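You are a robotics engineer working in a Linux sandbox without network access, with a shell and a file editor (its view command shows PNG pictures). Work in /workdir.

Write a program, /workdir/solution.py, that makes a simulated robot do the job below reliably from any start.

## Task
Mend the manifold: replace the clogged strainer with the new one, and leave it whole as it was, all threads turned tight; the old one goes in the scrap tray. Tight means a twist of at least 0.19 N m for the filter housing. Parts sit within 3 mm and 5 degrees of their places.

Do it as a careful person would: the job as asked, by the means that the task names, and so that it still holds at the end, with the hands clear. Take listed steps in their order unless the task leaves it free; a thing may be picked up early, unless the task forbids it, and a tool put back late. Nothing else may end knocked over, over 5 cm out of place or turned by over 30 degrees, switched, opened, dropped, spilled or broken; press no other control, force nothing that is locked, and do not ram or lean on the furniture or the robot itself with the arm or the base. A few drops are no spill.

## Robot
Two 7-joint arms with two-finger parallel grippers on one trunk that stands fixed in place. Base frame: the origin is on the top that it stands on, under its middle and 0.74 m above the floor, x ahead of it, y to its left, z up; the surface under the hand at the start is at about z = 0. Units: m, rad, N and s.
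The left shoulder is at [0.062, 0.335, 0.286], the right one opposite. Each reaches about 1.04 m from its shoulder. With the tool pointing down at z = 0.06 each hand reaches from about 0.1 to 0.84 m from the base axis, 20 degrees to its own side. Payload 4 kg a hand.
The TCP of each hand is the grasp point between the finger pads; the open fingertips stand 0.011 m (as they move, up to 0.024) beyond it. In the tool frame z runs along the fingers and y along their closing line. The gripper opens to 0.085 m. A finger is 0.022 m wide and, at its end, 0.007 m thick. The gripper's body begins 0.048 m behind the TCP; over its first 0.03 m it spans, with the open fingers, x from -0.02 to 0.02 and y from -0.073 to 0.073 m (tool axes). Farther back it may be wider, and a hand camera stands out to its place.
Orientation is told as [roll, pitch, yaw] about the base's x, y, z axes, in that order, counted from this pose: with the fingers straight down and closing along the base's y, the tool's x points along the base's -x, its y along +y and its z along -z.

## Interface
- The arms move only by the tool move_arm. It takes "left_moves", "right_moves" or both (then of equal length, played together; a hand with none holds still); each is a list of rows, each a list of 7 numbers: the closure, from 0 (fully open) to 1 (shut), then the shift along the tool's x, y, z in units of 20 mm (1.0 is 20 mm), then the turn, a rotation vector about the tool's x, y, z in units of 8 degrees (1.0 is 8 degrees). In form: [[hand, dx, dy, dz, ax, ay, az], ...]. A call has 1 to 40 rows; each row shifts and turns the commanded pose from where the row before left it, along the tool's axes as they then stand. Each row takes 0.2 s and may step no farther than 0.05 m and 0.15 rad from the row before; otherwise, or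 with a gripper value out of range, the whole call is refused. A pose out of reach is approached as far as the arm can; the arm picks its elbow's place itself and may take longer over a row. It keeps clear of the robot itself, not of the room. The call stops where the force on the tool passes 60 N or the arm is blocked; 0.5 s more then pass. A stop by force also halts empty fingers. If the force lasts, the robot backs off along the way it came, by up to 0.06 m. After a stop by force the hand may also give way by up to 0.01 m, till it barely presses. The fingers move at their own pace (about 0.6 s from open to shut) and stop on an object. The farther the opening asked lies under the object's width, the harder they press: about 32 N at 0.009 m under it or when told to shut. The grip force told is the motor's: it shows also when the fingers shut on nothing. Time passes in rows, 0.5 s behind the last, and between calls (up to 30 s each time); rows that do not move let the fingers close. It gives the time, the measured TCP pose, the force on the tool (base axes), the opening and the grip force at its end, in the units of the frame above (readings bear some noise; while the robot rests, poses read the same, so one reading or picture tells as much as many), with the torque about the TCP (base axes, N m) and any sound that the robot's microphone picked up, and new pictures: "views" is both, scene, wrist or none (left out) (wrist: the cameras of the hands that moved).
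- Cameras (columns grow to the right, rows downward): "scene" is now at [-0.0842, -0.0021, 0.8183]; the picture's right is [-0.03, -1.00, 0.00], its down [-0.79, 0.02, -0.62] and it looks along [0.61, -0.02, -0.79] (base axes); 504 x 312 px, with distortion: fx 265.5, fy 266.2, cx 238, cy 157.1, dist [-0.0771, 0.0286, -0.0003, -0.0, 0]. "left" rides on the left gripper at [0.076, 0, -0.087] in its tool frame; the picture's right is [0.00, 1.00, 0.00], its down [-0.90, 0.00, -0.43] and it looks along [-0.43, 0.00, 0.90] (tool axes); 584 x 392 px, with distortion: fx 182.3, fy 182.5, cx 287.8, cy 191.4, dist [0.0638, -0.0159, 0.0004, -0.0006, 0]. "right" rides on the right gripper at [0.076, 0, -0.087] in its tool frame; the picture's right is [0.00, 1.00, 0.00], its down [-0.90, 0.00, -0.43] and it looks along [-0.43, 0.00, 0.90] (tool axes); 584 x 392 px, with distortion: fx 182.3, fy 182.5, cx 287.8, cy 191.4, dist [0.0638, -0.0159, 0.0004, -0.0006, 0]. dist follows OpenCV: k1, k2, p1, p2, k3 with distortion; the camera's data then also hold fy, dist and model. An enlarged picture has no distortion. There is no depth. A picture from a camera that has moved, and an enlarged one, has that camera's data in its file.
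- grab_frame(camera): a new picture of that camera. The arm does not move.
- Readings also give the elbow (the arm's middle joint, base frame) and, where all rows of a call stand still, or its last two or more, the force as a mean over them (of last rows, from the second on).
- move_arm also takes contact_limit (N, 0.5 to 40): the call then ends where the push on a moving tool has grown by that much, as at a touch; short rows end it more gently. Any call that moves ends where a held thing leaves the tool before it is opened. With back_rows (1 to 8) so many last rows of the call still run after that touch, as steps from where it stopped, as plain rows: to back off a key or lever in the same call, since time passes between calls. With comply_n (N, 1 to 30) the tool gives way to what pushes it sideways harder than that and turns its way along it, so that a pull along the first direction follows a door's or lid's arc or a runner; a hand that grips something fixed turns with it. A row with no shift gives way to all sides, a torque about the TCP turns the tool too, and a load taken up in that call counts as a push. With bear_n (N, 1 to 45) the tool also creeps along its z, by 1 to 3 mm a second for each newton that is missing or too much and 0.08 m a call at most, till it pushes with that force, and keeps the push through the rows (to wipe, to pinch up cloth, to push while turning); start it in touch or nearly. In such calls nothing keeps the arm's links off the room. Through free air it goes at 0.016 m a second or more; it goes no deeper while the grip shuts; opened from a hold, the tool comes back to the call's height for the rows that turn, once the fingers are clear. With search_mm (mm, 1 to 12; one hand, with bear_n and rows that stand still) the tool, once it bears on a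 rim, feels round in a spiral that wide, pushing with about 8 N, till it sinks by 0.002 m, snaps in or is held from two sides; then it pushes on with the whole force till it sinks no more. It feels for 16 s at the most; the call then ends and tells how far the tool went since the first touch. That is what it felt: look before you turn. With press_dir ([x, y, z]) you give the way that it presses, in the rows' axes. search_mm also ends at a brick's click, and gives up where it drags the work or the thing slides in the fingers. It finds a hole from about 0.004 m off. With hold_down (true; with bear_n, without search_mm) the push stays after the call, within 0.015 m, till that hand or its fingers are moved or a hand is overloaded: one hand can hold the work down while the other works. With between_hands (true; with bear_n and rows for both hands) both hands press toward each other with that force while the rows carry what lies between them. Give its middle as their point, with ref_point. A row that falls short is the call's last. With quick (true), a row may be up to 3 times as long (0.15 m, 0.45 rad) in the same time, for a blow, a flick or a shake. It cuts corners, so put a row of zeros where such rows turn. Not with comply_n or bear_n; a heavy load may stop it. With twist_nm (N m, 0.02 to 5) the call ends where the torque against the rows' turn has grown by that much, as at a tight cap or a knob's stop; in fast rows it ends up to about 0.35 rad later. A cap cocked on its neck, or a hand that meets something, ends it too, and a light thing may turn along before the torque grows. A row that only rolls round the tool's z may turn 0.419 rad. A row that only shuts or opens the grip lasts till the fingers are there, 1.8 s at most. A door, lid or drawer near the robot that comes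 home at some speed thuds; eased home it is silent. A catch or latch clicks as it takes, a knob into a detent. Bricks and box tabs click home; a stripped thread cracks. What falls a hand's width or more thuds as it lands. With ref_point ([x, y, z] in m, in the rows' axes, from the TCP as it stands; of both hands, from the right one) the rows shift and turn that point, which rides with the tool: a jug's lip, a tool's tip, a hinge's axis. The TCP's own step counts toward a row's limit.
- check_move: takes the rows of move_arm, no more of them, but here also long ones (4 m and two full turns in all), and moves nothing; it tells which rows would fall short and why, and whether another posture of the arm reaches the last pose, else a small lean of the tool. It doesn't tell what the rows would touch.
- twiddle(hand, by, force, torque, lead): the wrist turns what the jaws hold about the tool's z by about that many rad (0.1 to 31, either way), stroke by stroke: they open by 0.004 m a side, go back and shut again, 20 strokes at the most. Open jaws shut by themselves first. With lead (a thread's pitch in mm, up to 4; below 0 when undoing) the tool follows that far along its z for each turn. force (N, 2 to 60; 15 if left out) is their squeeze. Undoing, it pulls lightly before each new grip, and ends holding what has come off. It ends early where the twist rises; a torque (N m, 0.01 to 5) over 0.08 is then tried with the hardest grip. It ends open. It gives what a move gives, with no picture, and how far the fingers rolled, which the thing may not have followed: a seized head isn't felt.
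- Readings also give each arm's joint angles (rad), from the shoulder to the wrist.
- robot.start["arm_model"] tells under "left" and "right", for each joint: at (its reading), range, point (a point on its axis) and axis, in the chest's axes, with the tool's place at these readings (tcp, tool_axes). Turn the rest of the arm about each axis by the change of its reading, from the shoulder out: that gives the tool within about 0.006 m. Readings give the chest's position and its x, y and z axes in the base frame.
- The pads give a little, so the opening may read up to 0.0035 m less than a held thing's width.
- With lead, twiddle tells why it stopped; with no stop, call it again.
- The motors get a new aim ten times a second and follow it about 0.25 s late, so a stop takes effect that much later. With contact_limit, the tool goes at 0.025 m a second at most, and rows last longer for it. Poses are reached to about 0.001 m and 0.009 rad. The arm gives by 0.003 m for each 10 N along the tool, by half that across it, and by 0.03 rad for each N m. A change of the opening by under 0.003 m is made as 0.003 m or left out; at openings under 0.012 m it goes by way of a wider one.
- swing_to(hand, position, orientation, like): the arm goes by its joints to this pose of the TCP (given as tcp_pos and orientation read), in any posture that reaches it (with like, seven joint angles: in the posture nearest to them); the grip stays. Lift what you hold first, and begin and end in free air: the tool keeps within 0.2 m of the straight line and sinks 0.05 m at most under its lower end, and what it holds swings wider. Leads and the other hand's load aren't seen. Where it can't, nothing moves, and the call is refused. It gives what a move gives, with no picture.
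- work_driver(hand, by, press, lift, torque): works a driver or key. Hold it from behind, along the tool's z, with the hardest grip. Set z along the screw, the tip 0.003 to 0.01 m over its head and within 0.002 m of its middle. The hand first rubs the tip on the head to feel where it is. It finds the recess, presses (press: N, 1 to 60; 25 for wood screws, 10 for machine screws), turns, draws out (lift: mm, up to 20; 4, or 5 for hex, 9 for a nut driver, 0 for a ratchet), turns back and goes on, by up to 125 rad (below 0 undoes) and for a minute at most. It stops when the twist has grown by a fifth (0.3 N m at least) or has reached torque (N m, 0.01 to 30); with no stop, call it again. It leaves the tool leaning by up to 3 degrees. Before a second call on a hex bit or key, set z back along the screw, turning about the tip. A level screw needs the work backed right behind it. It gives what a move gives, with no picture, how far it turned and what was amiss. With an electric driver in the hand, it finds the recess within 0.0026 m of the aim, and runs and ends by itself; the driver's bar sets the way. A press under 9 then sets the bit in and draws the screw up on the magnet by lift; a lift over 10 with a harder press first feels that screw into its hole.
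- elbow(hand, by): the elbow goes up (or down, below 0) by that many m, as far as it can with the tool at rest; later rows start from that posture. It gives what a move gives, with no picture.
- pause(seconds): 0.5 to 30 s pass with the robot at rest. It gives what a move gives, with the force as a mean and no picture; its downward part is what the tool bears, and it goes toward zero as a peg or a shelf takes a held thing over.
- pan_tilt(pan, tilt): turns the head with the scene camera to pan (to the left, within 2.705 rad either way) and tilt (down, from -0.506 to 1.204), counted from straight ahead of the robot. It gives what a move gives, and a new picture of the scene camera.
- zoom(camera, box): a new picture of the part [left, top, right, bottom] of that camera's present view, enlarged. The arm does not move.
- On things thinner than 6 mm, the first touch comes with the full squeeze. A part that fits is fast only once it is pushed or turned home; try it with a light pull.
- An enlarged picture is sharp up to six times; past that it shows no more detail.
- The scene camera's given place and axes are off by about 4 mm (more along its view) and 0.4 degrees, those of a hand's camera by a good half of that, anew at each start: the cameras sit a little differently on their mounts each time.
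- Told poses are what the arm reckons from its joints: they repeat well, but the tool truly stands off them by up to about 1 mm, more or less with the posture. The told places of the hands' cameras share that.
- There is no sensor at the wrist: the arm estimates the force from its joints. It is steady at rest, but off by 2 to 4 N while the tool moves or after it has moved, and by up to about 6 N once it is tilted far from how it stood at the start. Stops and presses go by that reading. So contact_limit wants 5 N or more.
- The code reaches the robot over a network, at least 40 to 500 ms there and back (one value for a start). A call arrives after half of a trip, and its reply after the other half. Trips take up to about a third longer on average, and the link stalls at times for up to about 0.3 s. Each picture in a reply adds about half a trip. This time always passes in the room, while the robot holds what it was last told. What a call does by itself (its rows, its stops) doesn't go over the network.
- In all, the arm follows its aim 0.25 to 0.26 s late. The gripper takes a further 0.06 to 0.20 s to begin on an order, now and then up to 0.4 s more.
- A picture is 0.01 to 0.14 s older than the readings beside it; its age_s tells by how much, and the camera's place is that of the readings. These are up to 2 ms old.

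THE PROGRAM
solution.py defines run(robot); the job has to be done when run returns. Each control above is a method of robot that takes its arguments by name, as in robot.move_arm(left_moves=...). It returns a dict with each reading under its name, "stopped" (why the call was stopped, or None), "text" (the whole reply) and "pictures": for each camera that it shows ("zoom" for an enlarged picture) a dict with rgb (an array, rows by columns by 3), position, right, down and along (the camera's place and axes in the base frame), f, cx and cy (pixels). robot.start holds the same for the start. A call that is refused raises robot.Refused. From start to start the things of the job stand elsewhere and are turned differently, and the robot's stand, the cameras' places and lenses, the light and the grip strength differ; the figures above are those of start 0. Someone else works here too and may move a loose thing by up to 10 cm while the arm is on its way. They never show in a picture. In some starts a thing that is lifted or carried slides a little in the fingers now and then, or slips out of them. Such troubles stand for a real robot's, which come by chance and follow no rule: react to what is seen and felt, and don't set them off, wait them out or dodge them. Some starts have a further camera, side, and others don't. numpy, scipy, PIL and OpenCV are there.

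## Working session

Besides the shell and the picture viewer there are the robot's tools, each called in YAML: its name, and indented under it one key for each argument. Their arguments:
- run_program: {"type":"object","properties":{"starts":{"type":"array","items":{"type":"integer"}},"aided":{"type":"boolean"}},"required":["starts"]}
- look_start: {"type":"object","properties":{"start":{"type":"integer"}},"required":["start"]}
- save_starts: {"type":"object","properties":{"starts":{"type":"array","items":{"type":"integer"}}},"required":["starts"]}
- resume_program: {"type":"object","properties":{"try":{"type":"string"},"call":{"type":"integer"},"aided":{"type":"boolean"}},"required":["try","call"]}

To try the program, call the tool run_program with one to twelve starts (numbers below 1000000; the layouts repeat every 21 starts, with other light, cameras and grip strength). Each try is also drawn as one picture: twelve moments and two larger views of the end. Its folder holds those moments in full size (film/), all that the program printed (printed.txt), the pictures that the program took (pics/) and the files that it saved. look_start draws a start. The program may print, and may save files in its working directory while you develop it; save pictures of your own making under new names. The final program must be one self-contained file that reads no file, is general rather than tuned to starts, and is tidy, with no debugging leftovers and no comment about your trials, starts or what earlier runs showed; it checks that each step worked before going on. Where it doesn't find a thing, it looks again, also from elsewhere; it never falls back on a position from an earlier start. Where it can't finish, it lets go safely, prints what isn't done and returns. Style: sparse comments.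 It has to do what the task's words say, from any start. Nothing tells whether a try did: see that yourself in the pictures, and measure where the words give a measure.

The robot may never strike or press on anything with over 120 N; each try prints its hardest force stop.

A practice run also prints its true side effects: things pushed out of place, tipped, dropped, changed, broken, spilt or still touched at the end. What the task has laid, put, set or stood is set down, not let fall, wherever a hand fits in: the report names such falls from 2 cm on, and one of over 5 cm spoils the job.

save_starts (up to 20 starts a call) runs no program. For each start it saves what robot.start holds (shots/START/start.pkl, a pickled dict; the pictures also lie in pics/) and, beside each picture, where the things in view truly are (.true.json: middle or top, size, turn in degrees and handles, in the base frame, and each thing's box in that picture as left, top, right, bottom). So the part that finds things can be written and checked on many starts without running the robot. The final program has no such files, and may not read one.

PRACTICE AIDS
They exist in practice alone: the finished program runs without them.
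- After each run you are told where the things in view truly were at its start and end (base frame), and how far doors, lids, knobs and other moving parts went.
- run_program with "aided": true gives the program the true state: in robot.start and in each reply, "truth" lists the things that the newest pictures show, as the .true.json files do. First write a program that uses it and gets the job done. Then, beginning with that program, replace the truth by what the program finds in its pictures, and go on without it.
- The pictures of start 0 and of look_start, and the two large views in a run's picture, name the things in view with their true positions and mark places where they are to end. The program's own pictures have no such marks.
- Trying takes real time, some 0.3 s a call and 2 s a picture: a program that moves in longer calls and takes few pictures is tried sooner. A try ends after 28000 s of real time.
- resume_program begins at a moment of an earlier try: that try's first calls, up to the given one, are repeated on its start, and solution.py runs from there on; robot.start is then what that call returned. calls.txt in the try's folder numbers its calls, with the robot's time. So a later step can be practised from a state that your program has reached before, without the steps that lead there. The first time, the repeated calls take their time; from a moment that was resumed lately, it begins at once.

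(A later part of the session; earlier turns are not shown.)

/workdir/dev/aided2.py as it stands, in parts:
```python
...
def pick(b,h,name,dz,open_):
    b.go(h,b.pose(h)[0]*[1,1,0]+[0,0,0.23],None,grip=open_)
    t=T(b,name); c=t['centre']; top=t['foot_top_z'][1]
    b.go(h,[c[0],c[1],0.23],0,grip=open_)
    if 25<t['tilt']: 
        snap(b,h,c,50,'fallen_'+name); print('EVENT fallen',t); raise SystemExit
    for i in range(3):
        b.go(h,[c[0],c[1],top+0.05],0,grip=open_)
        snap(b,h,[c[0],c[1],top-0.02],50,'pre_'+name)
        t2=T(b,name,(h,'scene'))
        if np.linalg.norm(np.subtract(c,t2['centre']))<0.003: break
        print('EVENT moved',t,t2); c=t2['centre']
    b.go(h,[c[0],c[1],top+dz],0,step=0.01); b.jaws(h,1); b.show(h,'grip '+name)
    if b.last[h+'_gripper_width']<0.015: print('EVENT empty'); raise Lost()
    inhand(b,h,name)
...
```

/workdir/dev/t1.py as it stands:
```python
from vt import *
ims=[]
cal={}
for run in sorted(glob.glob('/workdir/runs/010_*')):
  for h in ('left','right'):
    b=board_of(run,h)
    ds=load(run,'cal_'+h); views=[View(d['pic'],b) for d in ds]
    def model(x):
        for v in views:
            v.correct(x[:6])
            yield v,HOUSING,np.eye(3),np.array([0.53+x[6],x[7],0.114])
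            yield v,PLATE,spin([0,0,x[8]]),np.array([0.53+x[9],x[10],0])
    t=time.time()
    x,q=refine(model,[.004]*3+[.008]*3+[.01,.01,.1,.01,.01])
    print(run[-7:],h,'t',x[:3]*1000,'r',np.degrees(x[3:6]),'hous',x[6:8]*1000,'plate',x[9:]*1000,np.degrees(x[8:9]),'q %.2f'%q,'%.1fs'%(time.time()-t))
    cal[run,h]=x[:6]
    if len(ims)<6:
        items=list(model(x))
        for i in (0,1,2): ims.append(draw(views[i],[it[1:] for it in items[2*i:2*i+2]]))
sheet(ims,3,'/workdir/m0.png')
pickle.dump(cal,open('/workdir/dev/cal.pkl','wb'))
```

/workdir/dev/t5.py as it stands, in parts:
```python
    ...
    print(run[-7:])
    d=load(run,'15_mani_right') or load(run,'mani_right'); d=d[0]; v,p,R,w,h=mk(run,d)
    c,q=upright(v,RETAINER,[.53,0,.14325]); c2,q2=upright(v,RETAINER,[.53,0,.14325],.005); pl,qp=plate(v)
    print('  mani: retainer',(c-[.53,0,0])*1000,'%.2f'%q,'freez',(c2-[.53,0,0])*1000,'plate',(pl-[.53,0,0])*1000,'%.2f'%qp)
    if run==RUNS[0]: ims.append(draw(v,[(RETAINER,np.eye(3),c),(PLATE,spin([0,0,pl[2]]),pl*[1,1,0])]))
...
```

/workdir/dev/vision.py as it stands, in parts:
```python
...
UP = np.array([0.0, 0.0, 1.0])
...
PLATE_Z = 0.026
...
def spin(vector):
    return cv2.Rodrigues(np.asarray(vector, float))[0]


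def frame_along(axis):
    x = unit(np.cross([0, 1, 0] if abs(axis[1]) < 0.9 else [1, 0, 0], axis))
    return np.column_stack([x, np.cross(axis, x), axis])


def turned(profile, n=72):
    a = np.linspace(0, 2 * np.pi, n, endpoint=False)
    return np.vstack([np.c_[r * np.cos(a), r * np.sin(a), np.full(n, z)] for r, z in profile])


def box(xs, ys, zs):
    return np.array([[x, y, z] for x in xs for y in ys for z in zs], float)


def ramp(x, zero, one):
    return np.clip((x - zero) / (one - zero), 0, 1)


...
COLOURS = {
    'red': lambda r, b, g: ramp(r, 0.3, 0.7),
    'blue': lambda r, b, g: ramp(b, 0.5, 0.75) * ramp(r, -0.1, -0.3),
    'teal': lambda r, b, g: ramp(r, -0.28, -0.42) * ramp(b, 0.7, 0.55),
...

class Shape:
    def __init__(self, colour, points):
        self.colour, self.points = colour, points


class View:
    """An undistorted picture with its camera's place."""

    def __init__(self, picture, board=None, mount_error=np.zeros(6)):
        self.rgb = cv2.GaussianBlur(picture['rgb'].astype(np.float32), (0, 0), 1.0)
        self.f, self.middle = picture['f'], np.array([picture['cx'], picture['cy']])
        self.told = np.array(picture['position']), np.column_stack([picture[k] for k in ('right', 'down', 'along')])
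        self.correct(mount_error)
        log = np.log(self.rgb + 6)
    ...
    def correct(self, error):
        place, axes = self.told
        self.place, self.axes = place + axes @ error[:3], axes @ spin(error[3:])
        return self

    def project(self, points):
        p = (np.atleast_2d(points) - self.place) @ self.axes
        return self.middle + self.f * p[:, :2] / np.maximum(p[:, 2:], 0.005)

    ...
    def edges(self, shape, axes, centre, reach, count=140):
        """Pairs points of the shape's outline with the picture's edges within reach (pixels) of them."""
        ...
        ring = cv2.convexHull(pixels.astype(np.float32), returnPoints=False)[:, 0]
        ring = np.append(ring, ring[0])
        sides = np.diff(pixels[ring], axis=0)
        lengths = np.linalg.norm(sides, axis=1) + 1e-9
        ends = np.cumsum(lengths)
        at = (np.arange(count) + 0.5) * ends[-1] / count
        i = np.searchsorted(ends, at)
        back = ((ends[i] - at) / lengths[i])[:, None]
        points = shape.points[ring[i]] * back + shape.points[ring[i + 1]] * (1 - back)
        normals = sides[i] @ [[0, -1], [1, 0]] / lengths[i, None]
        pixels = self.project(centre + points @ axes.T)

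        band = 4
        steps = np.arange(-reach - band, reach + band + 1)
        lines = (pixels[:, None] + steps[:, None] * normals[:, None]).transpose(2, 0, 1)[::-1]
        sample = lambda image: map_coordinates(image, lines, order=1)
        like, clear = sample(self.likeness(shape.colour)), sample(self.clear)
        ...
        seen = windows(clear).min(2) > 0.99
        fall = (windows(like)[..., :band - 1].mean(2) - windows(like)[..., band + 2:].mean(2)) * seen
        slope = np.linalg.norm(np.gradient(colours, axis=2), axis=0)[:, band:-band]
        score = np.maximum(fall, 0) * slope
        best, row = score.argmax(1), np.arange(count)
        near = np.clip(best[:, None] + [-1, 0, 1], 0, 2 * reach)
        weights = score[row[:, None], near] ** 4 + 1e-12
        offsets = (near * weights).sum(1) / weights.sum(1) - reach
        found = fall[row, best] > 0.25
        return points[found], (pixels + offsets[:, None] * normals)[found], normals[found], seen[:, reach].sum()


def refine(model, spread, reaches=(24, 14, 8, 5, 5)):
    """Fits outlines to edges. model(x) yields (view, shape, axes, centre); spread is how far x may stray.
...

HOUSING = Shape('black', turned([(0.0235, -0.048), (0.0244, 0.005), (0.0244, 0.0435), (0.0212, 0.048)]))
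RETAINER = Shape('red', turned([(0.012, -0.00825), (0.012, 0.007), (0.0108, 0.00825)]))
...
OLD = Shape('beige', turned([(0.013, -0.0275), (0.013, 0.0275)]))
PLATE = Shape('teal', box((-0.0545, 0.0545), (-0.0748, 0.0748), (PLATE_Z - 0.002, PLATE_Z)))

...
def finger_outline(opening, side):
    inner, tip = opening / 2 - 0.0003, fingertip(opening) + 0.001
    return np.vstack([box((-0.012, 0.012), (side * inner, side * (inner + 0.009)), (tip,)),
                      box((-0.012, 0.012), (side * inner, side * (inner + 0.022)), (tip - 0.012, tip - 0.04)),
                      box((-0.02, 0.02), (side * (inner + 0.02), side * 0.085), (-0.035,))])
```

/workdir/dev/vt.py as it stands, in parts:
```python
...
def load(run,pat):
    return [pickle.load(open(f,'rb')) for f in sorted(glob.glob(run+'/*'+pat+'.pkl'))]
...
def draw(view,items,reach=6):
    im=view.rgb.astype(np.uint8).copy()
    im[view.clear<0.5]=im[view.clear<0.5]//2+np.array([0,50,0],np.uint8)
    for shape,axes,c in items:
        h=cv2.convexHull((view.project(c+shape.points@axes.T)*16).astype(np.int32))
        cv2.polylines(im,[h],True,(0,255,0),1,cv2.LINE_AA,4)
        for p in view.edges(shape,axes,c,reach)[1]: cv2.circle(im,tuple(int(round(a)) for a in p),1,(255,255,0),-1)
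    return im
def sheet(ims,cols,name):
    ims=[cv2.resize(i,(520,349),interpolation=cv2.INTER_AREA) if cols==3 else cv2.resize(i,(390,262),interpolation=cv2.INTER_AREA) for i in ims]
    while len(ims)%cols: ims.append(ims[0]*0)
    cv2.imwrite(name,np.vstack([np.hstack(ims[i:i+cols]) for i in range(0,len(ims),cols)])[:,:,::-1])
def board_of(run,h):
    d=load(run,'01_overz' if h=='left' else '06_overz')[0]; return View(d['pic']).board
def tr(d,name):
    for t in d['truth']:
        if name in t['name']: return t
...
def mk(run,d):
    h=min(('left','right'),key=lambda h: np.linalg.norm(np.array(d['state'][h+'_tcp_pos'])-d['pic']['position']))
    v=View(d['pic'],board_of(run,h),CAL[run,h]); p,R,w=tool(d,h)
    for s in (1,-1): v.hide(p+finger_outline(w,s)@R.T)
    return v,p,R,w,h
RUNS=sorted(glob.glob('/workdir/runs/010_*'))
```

View /workdir/m0.png

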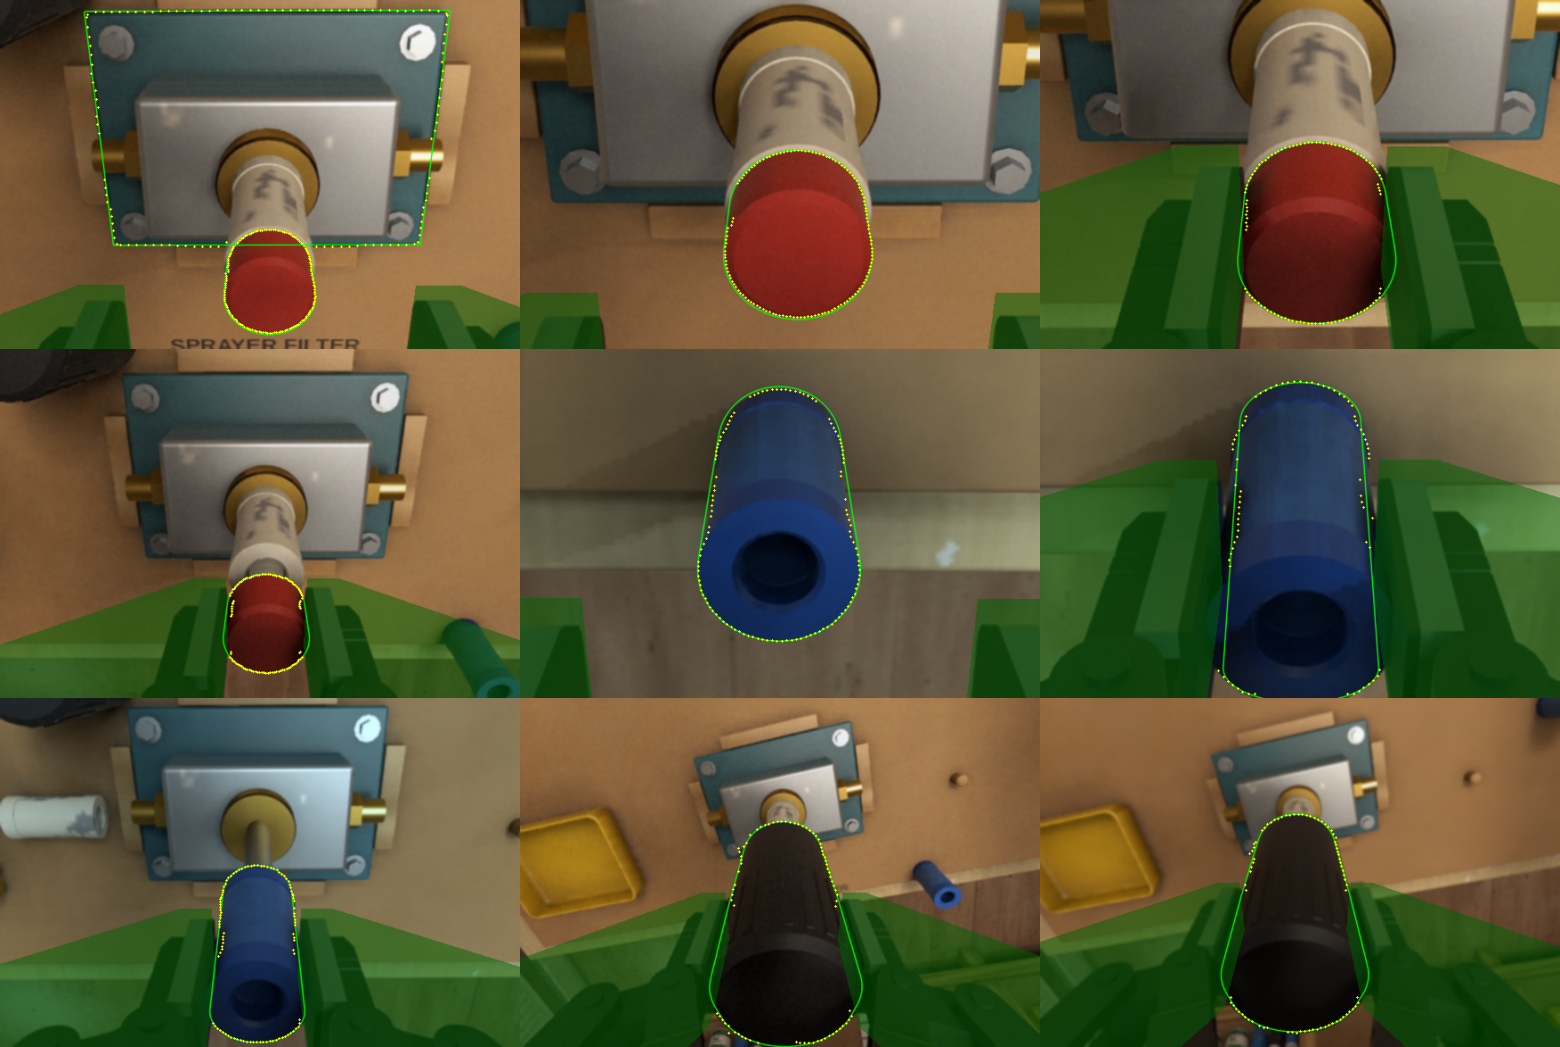

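```bash
cd /workdir/dev && python - <<'EOF'
s=open('vision.py').read()
s=s.replace('''class Shape:
    def __init__(self, colour, points):
        self.colour, self.points = colour, points
''','''class Shape:
    """A coloured solid, given by its corners or by the (radius, height) profile it is turned from."""

    def __init__(self, colour, points=None, profile=None):
        self.colour, self.profile = colour, profile
        self.points = turned(profile) if profile else points

    def onto_surface(self, points):
        if self.profile:
            radii, heights = np.transpose(self.profile)
            points[:, :2] *= (np.interp(points[:, 2], heights, radii) / np.hypot(*points[:, :2].T))[:, None]
        return points
''')
s=s.replace("points = shape.points[ring[i]] * back + shape.points[ring[i + 1]] * (1 - back)","points = shape.onto_surface(shape.points[ring[i]] * back + shape.points[ring[i + 1]] * (1 - back))")
a=s.index("HOUSING = Shape"); b=s.index("PLATE = Shape")
s=s[:a]+'''STRAINER_PROFILE = [(0.0128, -0.0275), (0.0128, -0.02), (0.012, -0.0199), (0.012, 0.0199), (0.0128, 0.02), (0.0128, 0.0275)]
HOUSING = Shape('black', profile=[(0.0235, -0.048), (0.0235, -0.001), (0.0246, 0.0), (0.0246, 0.043), (0.0212, 0.048)])
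RETAINER = Shape('red', profile=[(0.012, -0.008), (0.012, 0.0068), (0.0108, 0.008)])
NEW = Shape('blue', profile=STRAINER_PROFILE)
OLD = Shape('beige', profile=STRAINER_PROFILE)
'''+s[b:]
s=s.replace('''box((-0.012, 0.012), (side * inner, side * (inner + 0.022)), (tip - 0.012, tip - 0.04)),
                      box((-0.02, 0.02), (side * (inner + 0.02), side * 0.085), (-0.035,))])''','''box((-0.012, 0.012), (side * inner, side * (inner + 0.02)), (tip - 0.012, tip - 0.04)),
                      box((-0.02, 0.02), (side * (inner + 0.02), side * (inner + 0.05)), (-0.035,))])''')
open('vision.py','w').write(s)
EOF
python t1.py; cat > t6.py <<'EOF'
from vt import *
# joint fit of shape dims with poses, edges refound each round
def sets(name):
    out=[]
    for run in RUNS:
        if name=='retainer':
            out.append(([mk(run,load(run,'mani_right')[0])[0]],np.array([.53,0,.135]),UP,0))
            out.append(([mk(run,load(run,'pre_retainer')[-1])[0]],np.array([.53,0,.135]),UP,0))
        if name=='new':
            d=load(run,'pre_new')[-1]; out.append(([mk(run,d)[0]],np.array(tr(d,'new')['centre'][:2]+[.018]),UP,0))
        ds=load(run,'lie_'+name)
        if len(ds)==2:
            t=tr(ds[1],name); vs=[mk(run,d)[0] for d in ds]
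            if t['tilt']==0: out.append((vs,np.array(t['centre'][:2]+[t['foot_top_z'][0]]),UP,0))
            else: out.append((vs,np.array(t['centre']),None,1))
    return out
def shape_of(name,d):
    if name=='retainer': return Shape('red',profile=[(d[0],-d[1]),(d[0],d[1]-d[2]),(d[0]-d[3],d[1])]),d[1]
    if name=='housing': return Shape('black',profile=[(d[0],-d[1]),(d[0],d[2]-.001),(d[3],d[2]),(d[3],d[4]),(d[5],d[1])]),d[1]
    return Shape('blue' if name=='new' else 'beige',profile=[(d[0],-d[1]),(d[0],-d[3]),(d[2],-d[3]+1e-4),(d[2],d[3]-1e-4),(d[0],d[3]),(d[0],d[1])]),d[1]
def cost(name,d,S,poses,first=False):
    sh,half=shape_of(name,d); tot=[]
    for k,(vs,c,ax,lying) in enumerate(S):
        if not lying: c=c+[0,0,half]; A=np.eye(3); sp=[.01,.01,1e-9,1e-9]
        else: sp=[.01,.01,.002,.3]
        def run(A,c,reaches):
            m=lambda x:[(v,sh,spin([0,0,x[3]])@A,c+x[:3]) for v in vs]
            x,q=refine(m,sp,reaches); 
            rs=[]
            for v,s,a,cc in m(x):
                p,f,n,_=v.edges(s,a,cc,5); rs.append(((v.project(cc+p@a.T)-f)*n).sum(1))
            return np.mean(np.log1p(np.concatenate(rs)**2/2)) if q>.2 else 9,q,spin([0,0,x[3]])@A,c+x[:3]
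        if first:
            if lying: r=max((run(frame_along(np.array([np.cos(a),np.sin(a),0])),c,(30,14,8,5)) for a in np.arange(0,6.2,.52)),key=lambda r:r[1]-r[0]*.2)
            else: r=run(A,c,(24,12,5))
            poses[k]=r[2:]; print('   ',lying,'%.2f q %.2f'%r[:2],(r[3]-c)*1000)
        else: r=run(poses[k][0],poses[k][1] if lying else np.append(poses[k][1][:2],c[2]),(5,))
        tot.append(r[0])
    return np.mean(np.minimum(tot,1.5))
name=sys.argv[1]; d=np.array(eval(sys.argv[2]),float)/1000; S=sets(name); poses={}
cost(name,d,S,poses,True); best=cost(name,d,S,poses)
for step in (.0004,.0002,.0001):
    imp=True
    while imp:
        imp=False
        for i in range(len(d)):
            for s in (step,-step):
                e=d.copy(); e[i]+=s; c=cost(name,e,S,poses)
                if c<best-1e-3: best,d,imp=c,e,True; break
    print(name,d*1000,best)
EOF
(python t6.py retainer "[12,8,1.2,1.2]" > /tmp/a.txt &  python t6.py new "[12.8,27.5,12,20]" > /tmp/b.txt; wait); cat /tmp/a.txt /tmp/b.txt
```

```text
start12 left t [0.14 0.34 2.98] r [-0.28  0.18 -0.02] hous [0.3  0.22] plate [0.25 0.74] [0.18] q 0.81 0.2s
start12 right t [-1.43 -4.83  3.73] r [-0.15 -0.22 -0.04] hous [0.08 0.68] plate [0.01 1.13] [0.28] q 0.82 0.2s
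start13 left t [0.42 0.77 0.79] r [-0.47 -0.01 -0.01] hous [0.6  0.71] plate [0.61 0.71] [0.16] q 0.80 0.2s
start13 right t [ 1.6  -0.76 -0.49] r [-0.09  0.03  0.05] hous [-1.15  0.41] plate [-0.79  0.47] [-0.27] q 0.81 0.2s
start14 left t [0.36 0.17 2.49] r [-0.31 -0.16 -0.14] hous [ 0.23 -0.83] plate [ 0.47 -0.77] [0.13] q 0.80 0.2s
start14 right t [-0.41 -1.52  1.57] r [-0.37 -0.02  0.12] hous [-0.34 -0.55] plate [-0.34 -0.67] [-0.05] q 0.82 0.2s
start16 left t [ 0.63 -0.22 -2.38] r [-0.35  0.04  0.02] hous [ 0.76 -0.35] plate [ 1.02 -0.2 ] [-0.25] q 0.83 0.2s
start16 right t [-0.42  1.84 -1.95] r [-0.17  0.12  0.05] hous [0.61 0.08] plate [0.86 0.38] [0.05] q 0.87 0.2s
start18 left t [-0.04 -0.24 -4.12] r [-0.2  -0.06 -0.05] hous [0.   0.63] plate [0.05 0.87] [-0.16] q 0.81 0.2s
start18 right t [ 2.19 -0.37 -1.97] r [-0.21 -0.01  0.03] hous [-0.16  0.49] plate [0.07 0.67] [0.06] q 0.83 0.2s
_start4 left t [-0.47  1.64  1.54] r [-0.1  -0.04 -0.09] hous [-0.74 -0.86] plate [-1.03 -0.78] [0.21] q 0.79 0.2s
_start4 right t [ 0.9  -0.36 -0.59] r [-0.14  0.08  0.11] hous [0.98 0.72] plate [0.64 0.98] [-0.05] q 0.82 0.2s
_start5 left t [-3.36  0.83  1.86] r [-0.07 -0.    0.  ] hous [-0.01  0.3 ] plate [0.06 0.45] [-0.11] q 0.80 0.2s
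_start5 right t [-2.19  1.99  3.78] r [-0.1   0.08 -0.  ] hous [-0.41 -0.08] plate [-0.29  0.09] [-0.04] q 0.80 0.2s
_start9 left t [-2.67 -1.48  0.06] r [-0.46  0.15  0.07] hous [-0.56  0.94] plate [-0.6  1.3] [-0.03] q 0.86 0.2s
_start9 right t [ 1.14 -0.45 -2.85] r [-0.41  0.05  0.02] hous [0.61 0.21] plate [0.63 0.28] [-0.04] q 0.85 0.2s
    0 0.22 q 0.99 [0.69 0.38 0.  ]
    0 0.29 q 0.91 [ 0.77  0.71 -0.  ]
    1 0.60 q 0.88 [ 1.47  1.03 -1.52]
    0 0.24 q 1.00 [-0.85  0.2  -0.  ]
    0 0.28 q 0.94 [-0.98  0.45  0.  ]
    1 0.69 q 0.76 [-0.35  0.43 -0.67]
    0 0.14 q 1.00 [ 0.01 -0.25 -0.  ]
    0 0.17 q 0.99 [-0.4  -0.14  0.  ]
    0 0.31 q 0.82 [ 0.2  -0.65  0.  ]
    0 0.11 q 0.99 [ 0.76  0.34 -0.  ]
    0 0.21 q 0.91 [0.73 0.09 0.  ]
    0 0.69 q 0.69 [1.19 0.07 0.  ]
    0 0.11 q 1.00 [-0.1   0.28 -0.  ]
    0 0.12 q 0.94 [-0.21  0.38 -0.  ]
    0 0.91 q 0.57 [ 0.48  0.06 -0.  ]
    0 0.13 q 1.00 [ 0.26  0.17 -0.  ]
    0 0.18 q 0.93 [ 0.47  0.35 -0.  ]
    0 0.81 q 0.66 [0.58 1.32 0.  ]
    0 0.13 q 1.00 [ 0.04  0.11 -0.  ]
    0 0.23 q 0.94 [-0.21  0.03  0.  ]
    0 0.49 q 0.76 [ 0.08 -0.17 -0.  ]
    0 0.15 q 1.00 [ 0.54  0.29 -0.  ]
    0 0.12 q 0.94 [ 0.71  0.38 -0.  ]
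    1 0.46 q 0.96 [0.96 0.42 0.03]
retainer [12.   8.   1.6  1.2] 0.25867844304443555
retainer [12.   8.   1.6  1.2] 0.25867844304443555
retainer [12.   8.   1.6  1.2] 0.25867844304443555
    0 0.53 q 0.73 [0.23 0.23 0.  ]
    1 0.70 q 0.87 [ 1.13  1.01 -0.5 ]
    0 0.53 q 0.75 [-0.07  0.87 -0.  ]
    1 0.47 q 0.97 [ 0.92  0.8  -1.13]
    0 0.69 q 0.72 [ 0.15 -0.39  0.  ]
    0 1.18 q 0.51 [ 0.43 -0.89 -0.  ]
    0 0.56 q 0.77 [ 0.48 -0.23  0.  ]
    1 0.67 q 0.83 [ 1.33  0.05 -0.45]
    0 0.48 q 0.79 [-0.21  0.6   0.  ]
    1 0.52 q 0.81 [ 0.98  0.33 -0.66]
    0 0.63 q 0.65 [-0.29 -0.86 -0.  ]
    1 0.46 q 0.75 [-0.71 -1.97  2.47]
    0 0.58 q 0.75 [-0.54  0.46  0.  ]
    1 0.66 q 0.81 [ 0.59  0.67 -0.11]
    0 0.60 q 0.73 [-0.93  1.12 -0.  ]
    1 1.00 q 0.60 [-0.42 -0.27 -0.84]
new [12.8 27.5 12.4 20. ] 0.5989979087956208
new [12.8 27.5 12.2 19.8] 0.5021803603095454
new [12.8 27.5 12.2 19.7] 0.49986191297313814
```

```bash
cd /workdir/dev && cat > t7.py <<'EOF'
from vt import *
sets=[]
for run in RUNS:
  for h in ('left','right'):
    b=board_of(run,h); ds=load(run,'cal_'+h); sets.append([[View(d['pic'],b) for d in ds],np.zeros(11)])
def shapes(d):
    H=Shape('black',profile=[(d[0],-0.048+d[7]),(d[0],-0.001+d[8]),(d[1],d[8]),(d[1],d[2]),(d[3],0.048)])
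    P=Shape('teal',box((-d[4],d[4]),(-d[5],d[5]),(d[6]-d[9],d[6])))
    return H,P
def fitall(d,first=False):
    H,P=shapes(d); tot=[]; xs=[]
    for st in sets:
        views,x0=st
        def model(x):
            x=x+x0
            for v in views:
                v.correct(x[:6])
                yield v,H,np.eye(3),np.array([0.53+x[6],x[7],0.114])
                yield v,P,spin([0,0,x[8]]),np.array([0.53+x[9],x[10],0])
        x,q=refine(model,[.004]*3+[.008]*3+[.01,.01,.1,.01,.01],reaches=(14,6,4) if first else (5,))
        rs=[]
        for v,s,a,c in model(x):
            p,f,n,_=v.edges(s,a,c,5); rs.append(((v.project(c+p@a.T)-f)*n).sum(1))
        tot.append(np.mean(np.log1p(np.concatenate(rs)**2))); xs.append(x+x0)
        if first: st[1]=x+x0
    m=np.mean(xs,0)
    return np.mean(tot)+0.01*np.sum((m[:3]/.001)**2)/4+0.01*(np.degrees(m[3])/.1)**2,np.mean(tot),m[:3]*1000,np.degrees(m[3:6])
d=np.array([23.5,24.6,44,21.2,54.5,74.8,26,0,0,2])/1000
fitall(d,True); best=fitall(d); print(best)
for step in (.0004,.0002):
    for rep in range(3):
        for i in range(len(d)):
            for s in (step,-step):
                e=d.copy(); e[i]+=s*(4 if i>7 else 1); c=fitall(e)
                if c[0]<best[0]-1e-3: best,d=c,e; break
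        fitall(d,True); best=fitall(d); print(d*1000,best,flush=True)
EOF
cat > t8.py <<'EOF'
from vt import *
ims=[]
for run in RUNS[:3]:
    for pat in ('pre_new','lie_new'):
        d=load(run,pat)[-1]; v=mk(run,d)[0]; t=tr(d,'new'); c=np.array(t['centre'])
        best=None
        for a in ([None] if t['tilt']==0 else np.arange(0,3.1,.5)):
            A=np.eye(3) if a is None else frame_along(np.array([np.cos(a),np.sin(a),0]))
            m=lambda x:[(v,NEW,spin([0,0,x[3]])@A,c+x[:3])]
            x,q=refine(m,[.01,.01,.001,.3])
            if best is None or q>best[0]: best=q,m(x)[0][1:]
        ims.append(draw(v,[best[1]]))
sheet(ims,3,'/workdir/m0.png')
EOF
python t8.py; timeout 550 python t7.py
```

```text
(np.float64(0.7063574488535812), np.float64(0.6633050684259714), array([-0.17,  0.29, -0.42]), array([-0.21, -0.  ,  0.01]))
[23.5 24.2 44.4 21.6 54.5 74.8 25.6  0.4 -1.6  0.4] (np.float64(0.6159731049722815), np.float64(0.6108876852526227), array([-0.2 ,  0.93,  0.92]), array([-0.03,  0.  ,  0.02]))
[23.5 24.2 44.4 21.6 54.5 75.2 25.2  0.8 -3.2  0.4] (np.float64(0.593777404112269), np.float64(0.5889778989533411), array([-0.18,  0.99,  0.92]), array([-0.01, -0.  ,  0.02]))
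[23.5 24.2 44.4 21.6 54.5 75.2 25.2  0.8 -3.2  0.4] (np.float64(0.5919928676470144), np.float64(0.5872357621055951), array([-0.17,  0.98,  0.91]), array([-0.02, -0.01,  0.02]))
[23.5 24.2 44.2 21.6 54.5 75.2 25.2  0.8 -3.2  0.4] (np.float64(0.5923570964151065), np.float64(0.5872021105417264), array([-0.15,  0.92,  1.03]), array([-0.02, -0.01,  0.03]))
[23.5 24.2 44.2 21.6 54.5 75.2 25.   1.  -3.2  0.4] (np.float64(0.5917594957678204), np.float64(0.58525908737902), array([-0.14,  1.05,  1.19]), array([ 0.01, -0.02,  0.05]))
[23.5 24.2 44.2 21.6 54.5 75.2 25.   1.  -3.2  0.4] (np.float64(0.5905652966154995), np.float64(0.5843104232786729), array([-0.11,  1.04,  1.17]), array([ 0.01, -0.03,  0.06]))
```

View /workdir/m0.png

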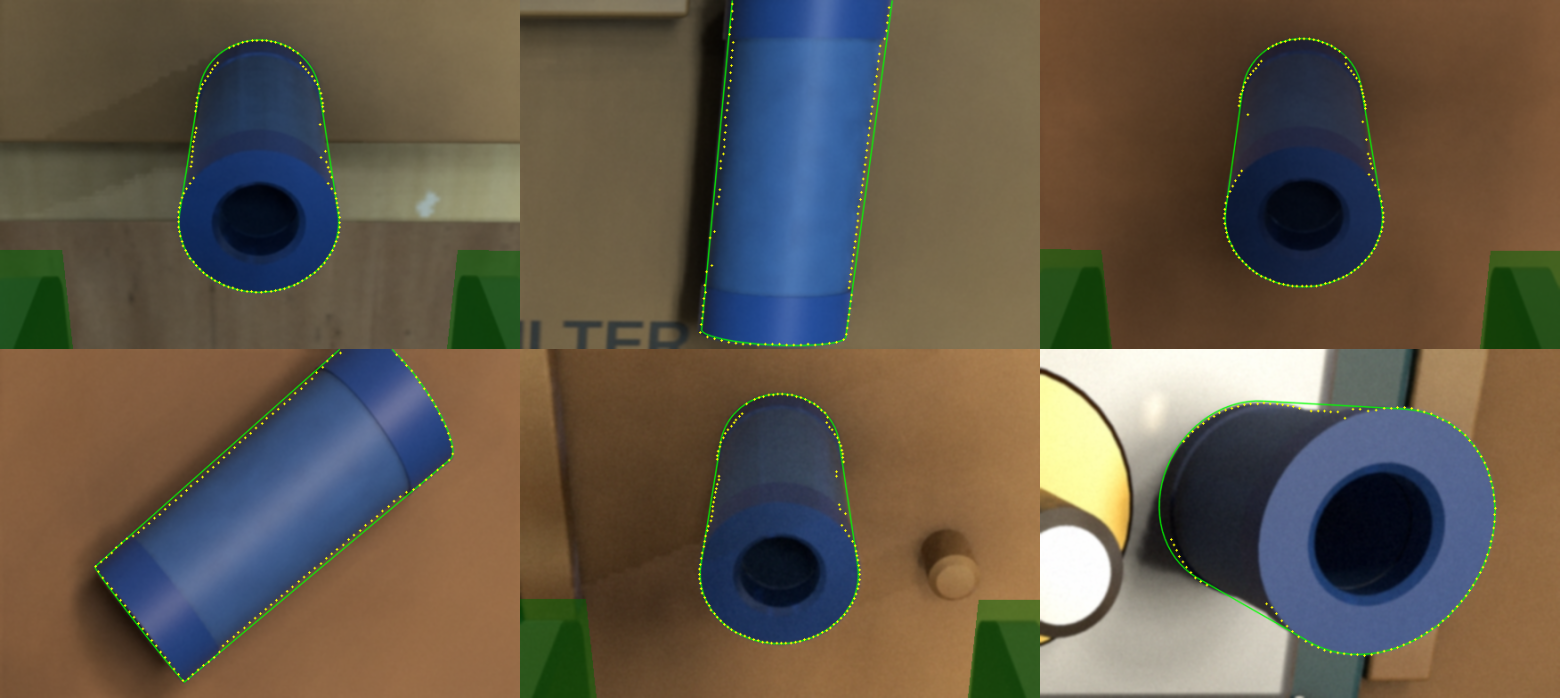

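```bash
cd /workdir/dev && python - <<'EOF'
s=open('vision.py').read()
s=s.replace("ramp(b, 0.5, 0.75) * ramp(r, -0.1, -0.3)","ramp(b, 0.05, 0.95)")
s=s.replace("'red': lambda r, b, g: ramp(r, 0.3, 0.7)","'red': lambda r, b, g: ramp(r, 0.1, 0.7)")
s=s.replace("fall[row, best] > 0.25","fall[row, best] > 0.12")
s=s.replace("[(0.0235, -0.048), (0.0235, -0.001), (0.0246, 0.0), (0.0246, 0.043), (0.0212, 0.048)]","[(0.0235, -0.0474), (0.0235, -0.003), (0.0242, -0.002), (0.0242, 0.0443), (0.0216, 0.048)]")
s=s.replace("box((-0.0545, 0.0545), (-0.0748, 0.0748), (PLATE_Z - 0.002, PLATE_Z))","box((-0.0545, 0.0545), (-0.075, 0.075), (PLATE_Z - 0.001, PLATE_Z - 0.0005))")
s=s.replace("(0.012, 0.0068)","(0.012, 0.0065)").replace("(0.012, -0.0199), (0.012, 0.0199)","(0.0123, -0.0199), (0.0123, 0.0199)")
open('vision.py','w').write(s)
s=open('t5.py').read().replace('.14325','.143'); open('t5.py','w').write(s)
EOF
python t1.py | cut -c1-130; (python t6.py retainer "[12,8,1.5,1.2]" | tail -1 > /tmp/a.txt &  python t6.py new "[12.8,27.5,12.3,20]" |tail -1 > /tmp/b.txt; wait); cat /tmp/a.txt /tmp/b.txt; python t5.py
```

```text
start12 left t [0.19 1.6  3.92] r [-0.02  0.16 -0.  ] hous [0.32 0.22] plate [0.28 0.55] [0.18] q 0.82 0.2s
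start12 right t [-1.49 -3.79  4.29] r [ 0.06 -0.2  -0.04] hous [0.09 0.69] plate [0.05 1.03] [0.26] q 0.83 0.2s
start13 left t [0.42 1.98 1.56] r [-0.22 -0.01 -0.05] hous [0.61 0.71] plate [0.52 0.69] [0.21] q 0.81 0.2s
start13 right t [ 1.63  0.16 -0.  ] r [0.09 0.02 0.06] hous [-1.14  0.42] plate [-0.76  0.44] [-0.31] q 0.82 0.2s
start14 left t [0.4  1.22 3.14] r [-0.1  -0.17 -0.13] hous [ 0.24 -0.82] plate [ 0.52 -0.81] [0.09] q 0.82 0.2s
start14 right t [-0.37 -0.37  2.27] r [-0.13 -0.04  0.11] hous [-0.32 -0.54] plate [-0.58 -0.5 ] [0.06] q 0.82 0.2s
start16 left t [ 0.58  0.96 -1.48] r [-0.11  0.05  0.02] hous [ 0.76 -0.38] plate [ 0.97 -0.31] [-0.18] q 0.84 0.2s
start16 right t [-0.36  2.93 -1.2 ] r [0.05 0.1  0.1 ] hous [0.61 0.09] plate [0.88 0.25] [-0.01] q 0.87 0.2s
start18 left t [ 0.09  0.78 -3.5 ] r [ 0.   -0.1  -0.05] hous [0.01 0.64] plate [0.06 0.87] [-0.14] q 0.81 0.2s
start18 right t [ 2.09  0.73 -1.18] r [ 0.01  0.02 -0.  ] hous [-0.15  0.5 ] plate [0.   0.62] [0.1] q 0.84 0.2s
_start4 left t [-0.42  2.71  2.31] r [ 0.12 -0.07 -0.01] hous [-0.73 -0.88] plate [-1.03 -0.87] [0.14] q 0.80 0.2s
_start4 right t [0.83 0.69 0.02] r [0.07 0.1  0.05] hous [0.99 0.75] plate [0.64 0.97] [0.03] q 0.83 0.2s
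_start5 left t [-3.26  1.92  2.6 ] r [ 0.15 -0.04  0.02] hous [0.01 0.32] plate [0.09 0.5 ] [-0.16] q 0.81 0.2s
_start5 right t [-2.    3.18  4.68] r [ 0.14  0.02 -0.01] hous [-0.42 -0.09] plate [-0.3   0.07] [-0.09] q 0.83 0.2s
_start9 left t [-2.66 -0.3   0.9 ] r [-0.23  0.14  0.05] hous [-0.56  0.94] plate [-0.64  1.31] [-0.05] q 0.86 0.2s
_start9 right t [ 1.23  0.67 -2.11] r [-0.19  0.03  0.02] hous [0.62 0.2 ] plate [0.67 0.36] [-0.11] q 0.86 0.2s
retainer [12.   8.   1.7  1.2] 0.2144604171740505
new [12.8 27.6 12.4 18.5] 0.3706425430160541
start12
  mani: retainer [  1.24   0.35 143.  ] 1.00 freez [  1.98   0.38 141.84] plate [0.5  0.66 4.89] 0.74
  retainer pre [1.36 0.74 0.  ] 1.00 freez [ 1.77  0.76 -0.73] | expected in tool [-1.46  0.47 19.3 ] held [-1.87  0.52 20.01] tilt -1.1 q 1.03 | hover [-1.65 -0.04 20.9 ] tilt -1.0 q 1.05
  new pre [ 0.7   0.25 -0.  ] 0.91 freez [ 0.72  0.25 -0.04] | expected in tool [-0.78  0.46 26.  ] held [-0.94  0.36 26.71] tilt -0.1 q 0.89 | hover [-1.92  0.25 28.13] tilt 0.6 q 1.06
  housing truth [-0.57 -0.08 28.2 ] hover [-2.19  0.18 31.09] tilt 1.0 q 1.01
start13
  mani: retainer [ -0.35   0.2  143.  ] 1.00 freez [  0.34   0.18 141.85] plate [-0.6  -0.14 -2.65] 0.84
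  retainer pre [-0.45  0.47 -0.  ] 0.99 freez [-0.17  0.46 -0.56] | expected in tool [ 0.79  0.17 19.2 ] held [ 0.5   0.48 19.37] tilt -2.5 q 1.02 | hover [ 0.6   0.29 19.75] tilt -4.9 q 1.04
  new pre [ 0.39  0.83 -0.  ] 0.91 freez [ 0.49  0.83 -0.19] | expected in tool [-1.09  0.66 24.79] held [-0.97 -0.04 24.67] tilt -0.3 q 0.96 | hover [-1.78  0.01 26.6 ] tilt 0.7 q 1.12
  housing truth [-0.93 -0.13 27.5 ] hover [-1.1   0.29 29.4 ] tilt 2.6 q 0.89
start14
  mani: retainer [  0.57  -0.26 143.  ] 1.00 freez [  1.04  -0.26 142.23] plate [ 0.51 -0.44  5.85] 0.74
  retainer pre [ 0.19 -0.15  0.  ] 0.99 freez [ 0.35 -0.15 -0.31] | expected in tool [-0.75 -0.45 19.4 ] held [-0.8  -0.46 19.33] tilt -1.2 q 1.00 | hover [-1.34 -0.81 20.29] tilt -1.0 q 1.01
  new pre [ 0.62 -0.38 -0.  ] 0.89 freez [ 0.67 -0.38 -0.1 ] | expected in tool [-0.77  0.07 26.2 ] held [-0.94 -0.31 26.57] tilt -0.4 q 0.92 | hover [-1.87 -0.86 28.23] tilt 0.9 q 1.12
  housing truth [-0.54 -0.34 27.5 ] hover [-1.23 -1.   29.87] tilt 1.7 q 0.93
start16
  mani: retainer [  1.29   0.32 143.  ] 1.00 freez [  1.69   0.32 142.31] plate [ 1.65  0.31 -0.12] 0.84
  retainer pre [ 1.3   0.11 -0.  ] 0.99 freez [ 1.65  0.12 -0.68] | expected in tool [-1.26 -0.05 19.2 ] held [-1.29  0.32 19.66] tilt -1.3 q 1.05 | hover [-1.87 -0.12 20.36] tilt -1.6 q 1.05
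  new pre [ 0.9  -0.25  0.  ] 0.89 freez [ 0.86 -0.25  0.06] | expected in tool [-1.1  -0.07 25.8 ] held [-1.26 -0.22 26.14] tilt -0.1 q 0.93 | hover [-2.06 -0.17 27.42] tilt 1.0 q 1.06
  housing truth [-0.28 -0.41 30.  ] hover [-1.11 -0.19 31.79] tilt 0.1 q 1.01
start18
  mani: retainer [  0.43   0.27 143.  ] 1.00 freez [  0.82   0.26 142.34] plate [ 0.56  0.53 -1.6 ] 0.81
  retainer pre [ 0.36  0.38 -0.  ] 0.99 freez [ 0.47  0.38 -0.22] | expected in tool [ 0.44  0.4  19.4 ] held [ 1.02  0.3  19.47] tilt -2.8 q 1.02 | hover [ 0.21  0.07 19.96] tilt -1.3 q 1.04
  new pre [0.19 0.57 0.  ] 0.92 freez [0.1  0.57 0.16] | expected in tool [-0.49  0.63 25.8 ] held [-0.03  0.03 25.75] tilt -0.6 q 0.96 | hover [-1.03  0.13 27.27] tilt 0.6 q 1.06
  housing truth [-0.61  0.21 25.9 ] hover [-1.21 -0.02 27.67] tilt 1.1 q 0.94
_start4
  mani: retainer [  0.78   0.18 143.  ] 1.00 freez [  1.18   0.18 142.33] plate [ 0.21  0.63 -0.52] 0.84
  retainer pre [ 2.02  0.37 -0.  ] 0.99 freez [ 2.22  0.37 -0.38] | expected in tool [-1.93  0.03 19.21] held [-1.61 -0.08 19.78] tilt -1.8 q 1.02 | hover [-1.88 -0.16 19.98] tilt -1.0 q 1.06
  new pre [ 0.11 -0.91  0.  ] 0.91 freez [ 0.01 -0.91  0.19] | expected in tool [ 0.39 -0.36 25.6 ] held [ 0.83  0.15 25.38] tilt -0.5 q 0.92 | hover [-0.45  0.03 27.18] tilt 1.2 q 1.07
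  housing truth [ 0.59 -0.13 26.8 ] hover [-1.32 -0.12 29.79] tilt 0.9 q 0.93
_start5
  mani: retainer [  0.61   0.13 143.  ] 1.00 freez [  1.12   0.15 142.11] plate [0.11 0.31 4.62] 0.74
  retainer pre [ 0.42  0.09 -0.  ] 0.99 freez [ 0.77  0.1  -0.69] | expected in tool [ 0.52 -0.15 19.9 ] held [ 0.07 -0.26 20.22] tilt -1.3 q 1.04 | hover [-0.37 -0.28 20.99] tilt -0.9 q 1.08
  new pre [-0.11  0.43 -0.  ] 0.92 freez [-0.13  0.43  0.05] | expected in tool [ 0.06 -0.42 25.8 ] held [ 0.2  -0.25 26.11] tilt -0.3 q 0.91 | hover [-0.31 -0.2  27.29] tilt 0.4 q 1.06
  housing truth [ 0.57  0.12 28.  ] hover [-0.17 -0.25 30.53] tilt 0.6 q 1.00
_start9
  mani: retainer [  1.07   0.3  143.  ] 1.00 freez [  1.57   0.3  142.15] plate [ 0.98  0.52 -3.33] 0.80
  retainer pre [ 1.29  0.42 -0.  ] 1.00 freez [ 1.42  0.42 -0.25] | expected in tool [-0.89  0.51 19.1 ] held [-0.51  0.3  19.11] tilt -2.2 q 1.04 | hover [-0.61  0.29 20.05] tilt -4.7 q 1.05
  new pre [-0.51  1.02  0.  ] 0.91 freez [-0.97  0.99  0.87] | expected in tool [ 0.67  1.62 26.2 ] held [ 0.11  0.23 25.57] tilt -0.5 q 0.97 | hover [-1.13  0.33 27.15] tilt 1.2 q 1.19
  housing truth [ 0.82 -0.02 26.2 ] hover [-0.31  0.15 27.71] tilt 0.5 q 0.92
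```

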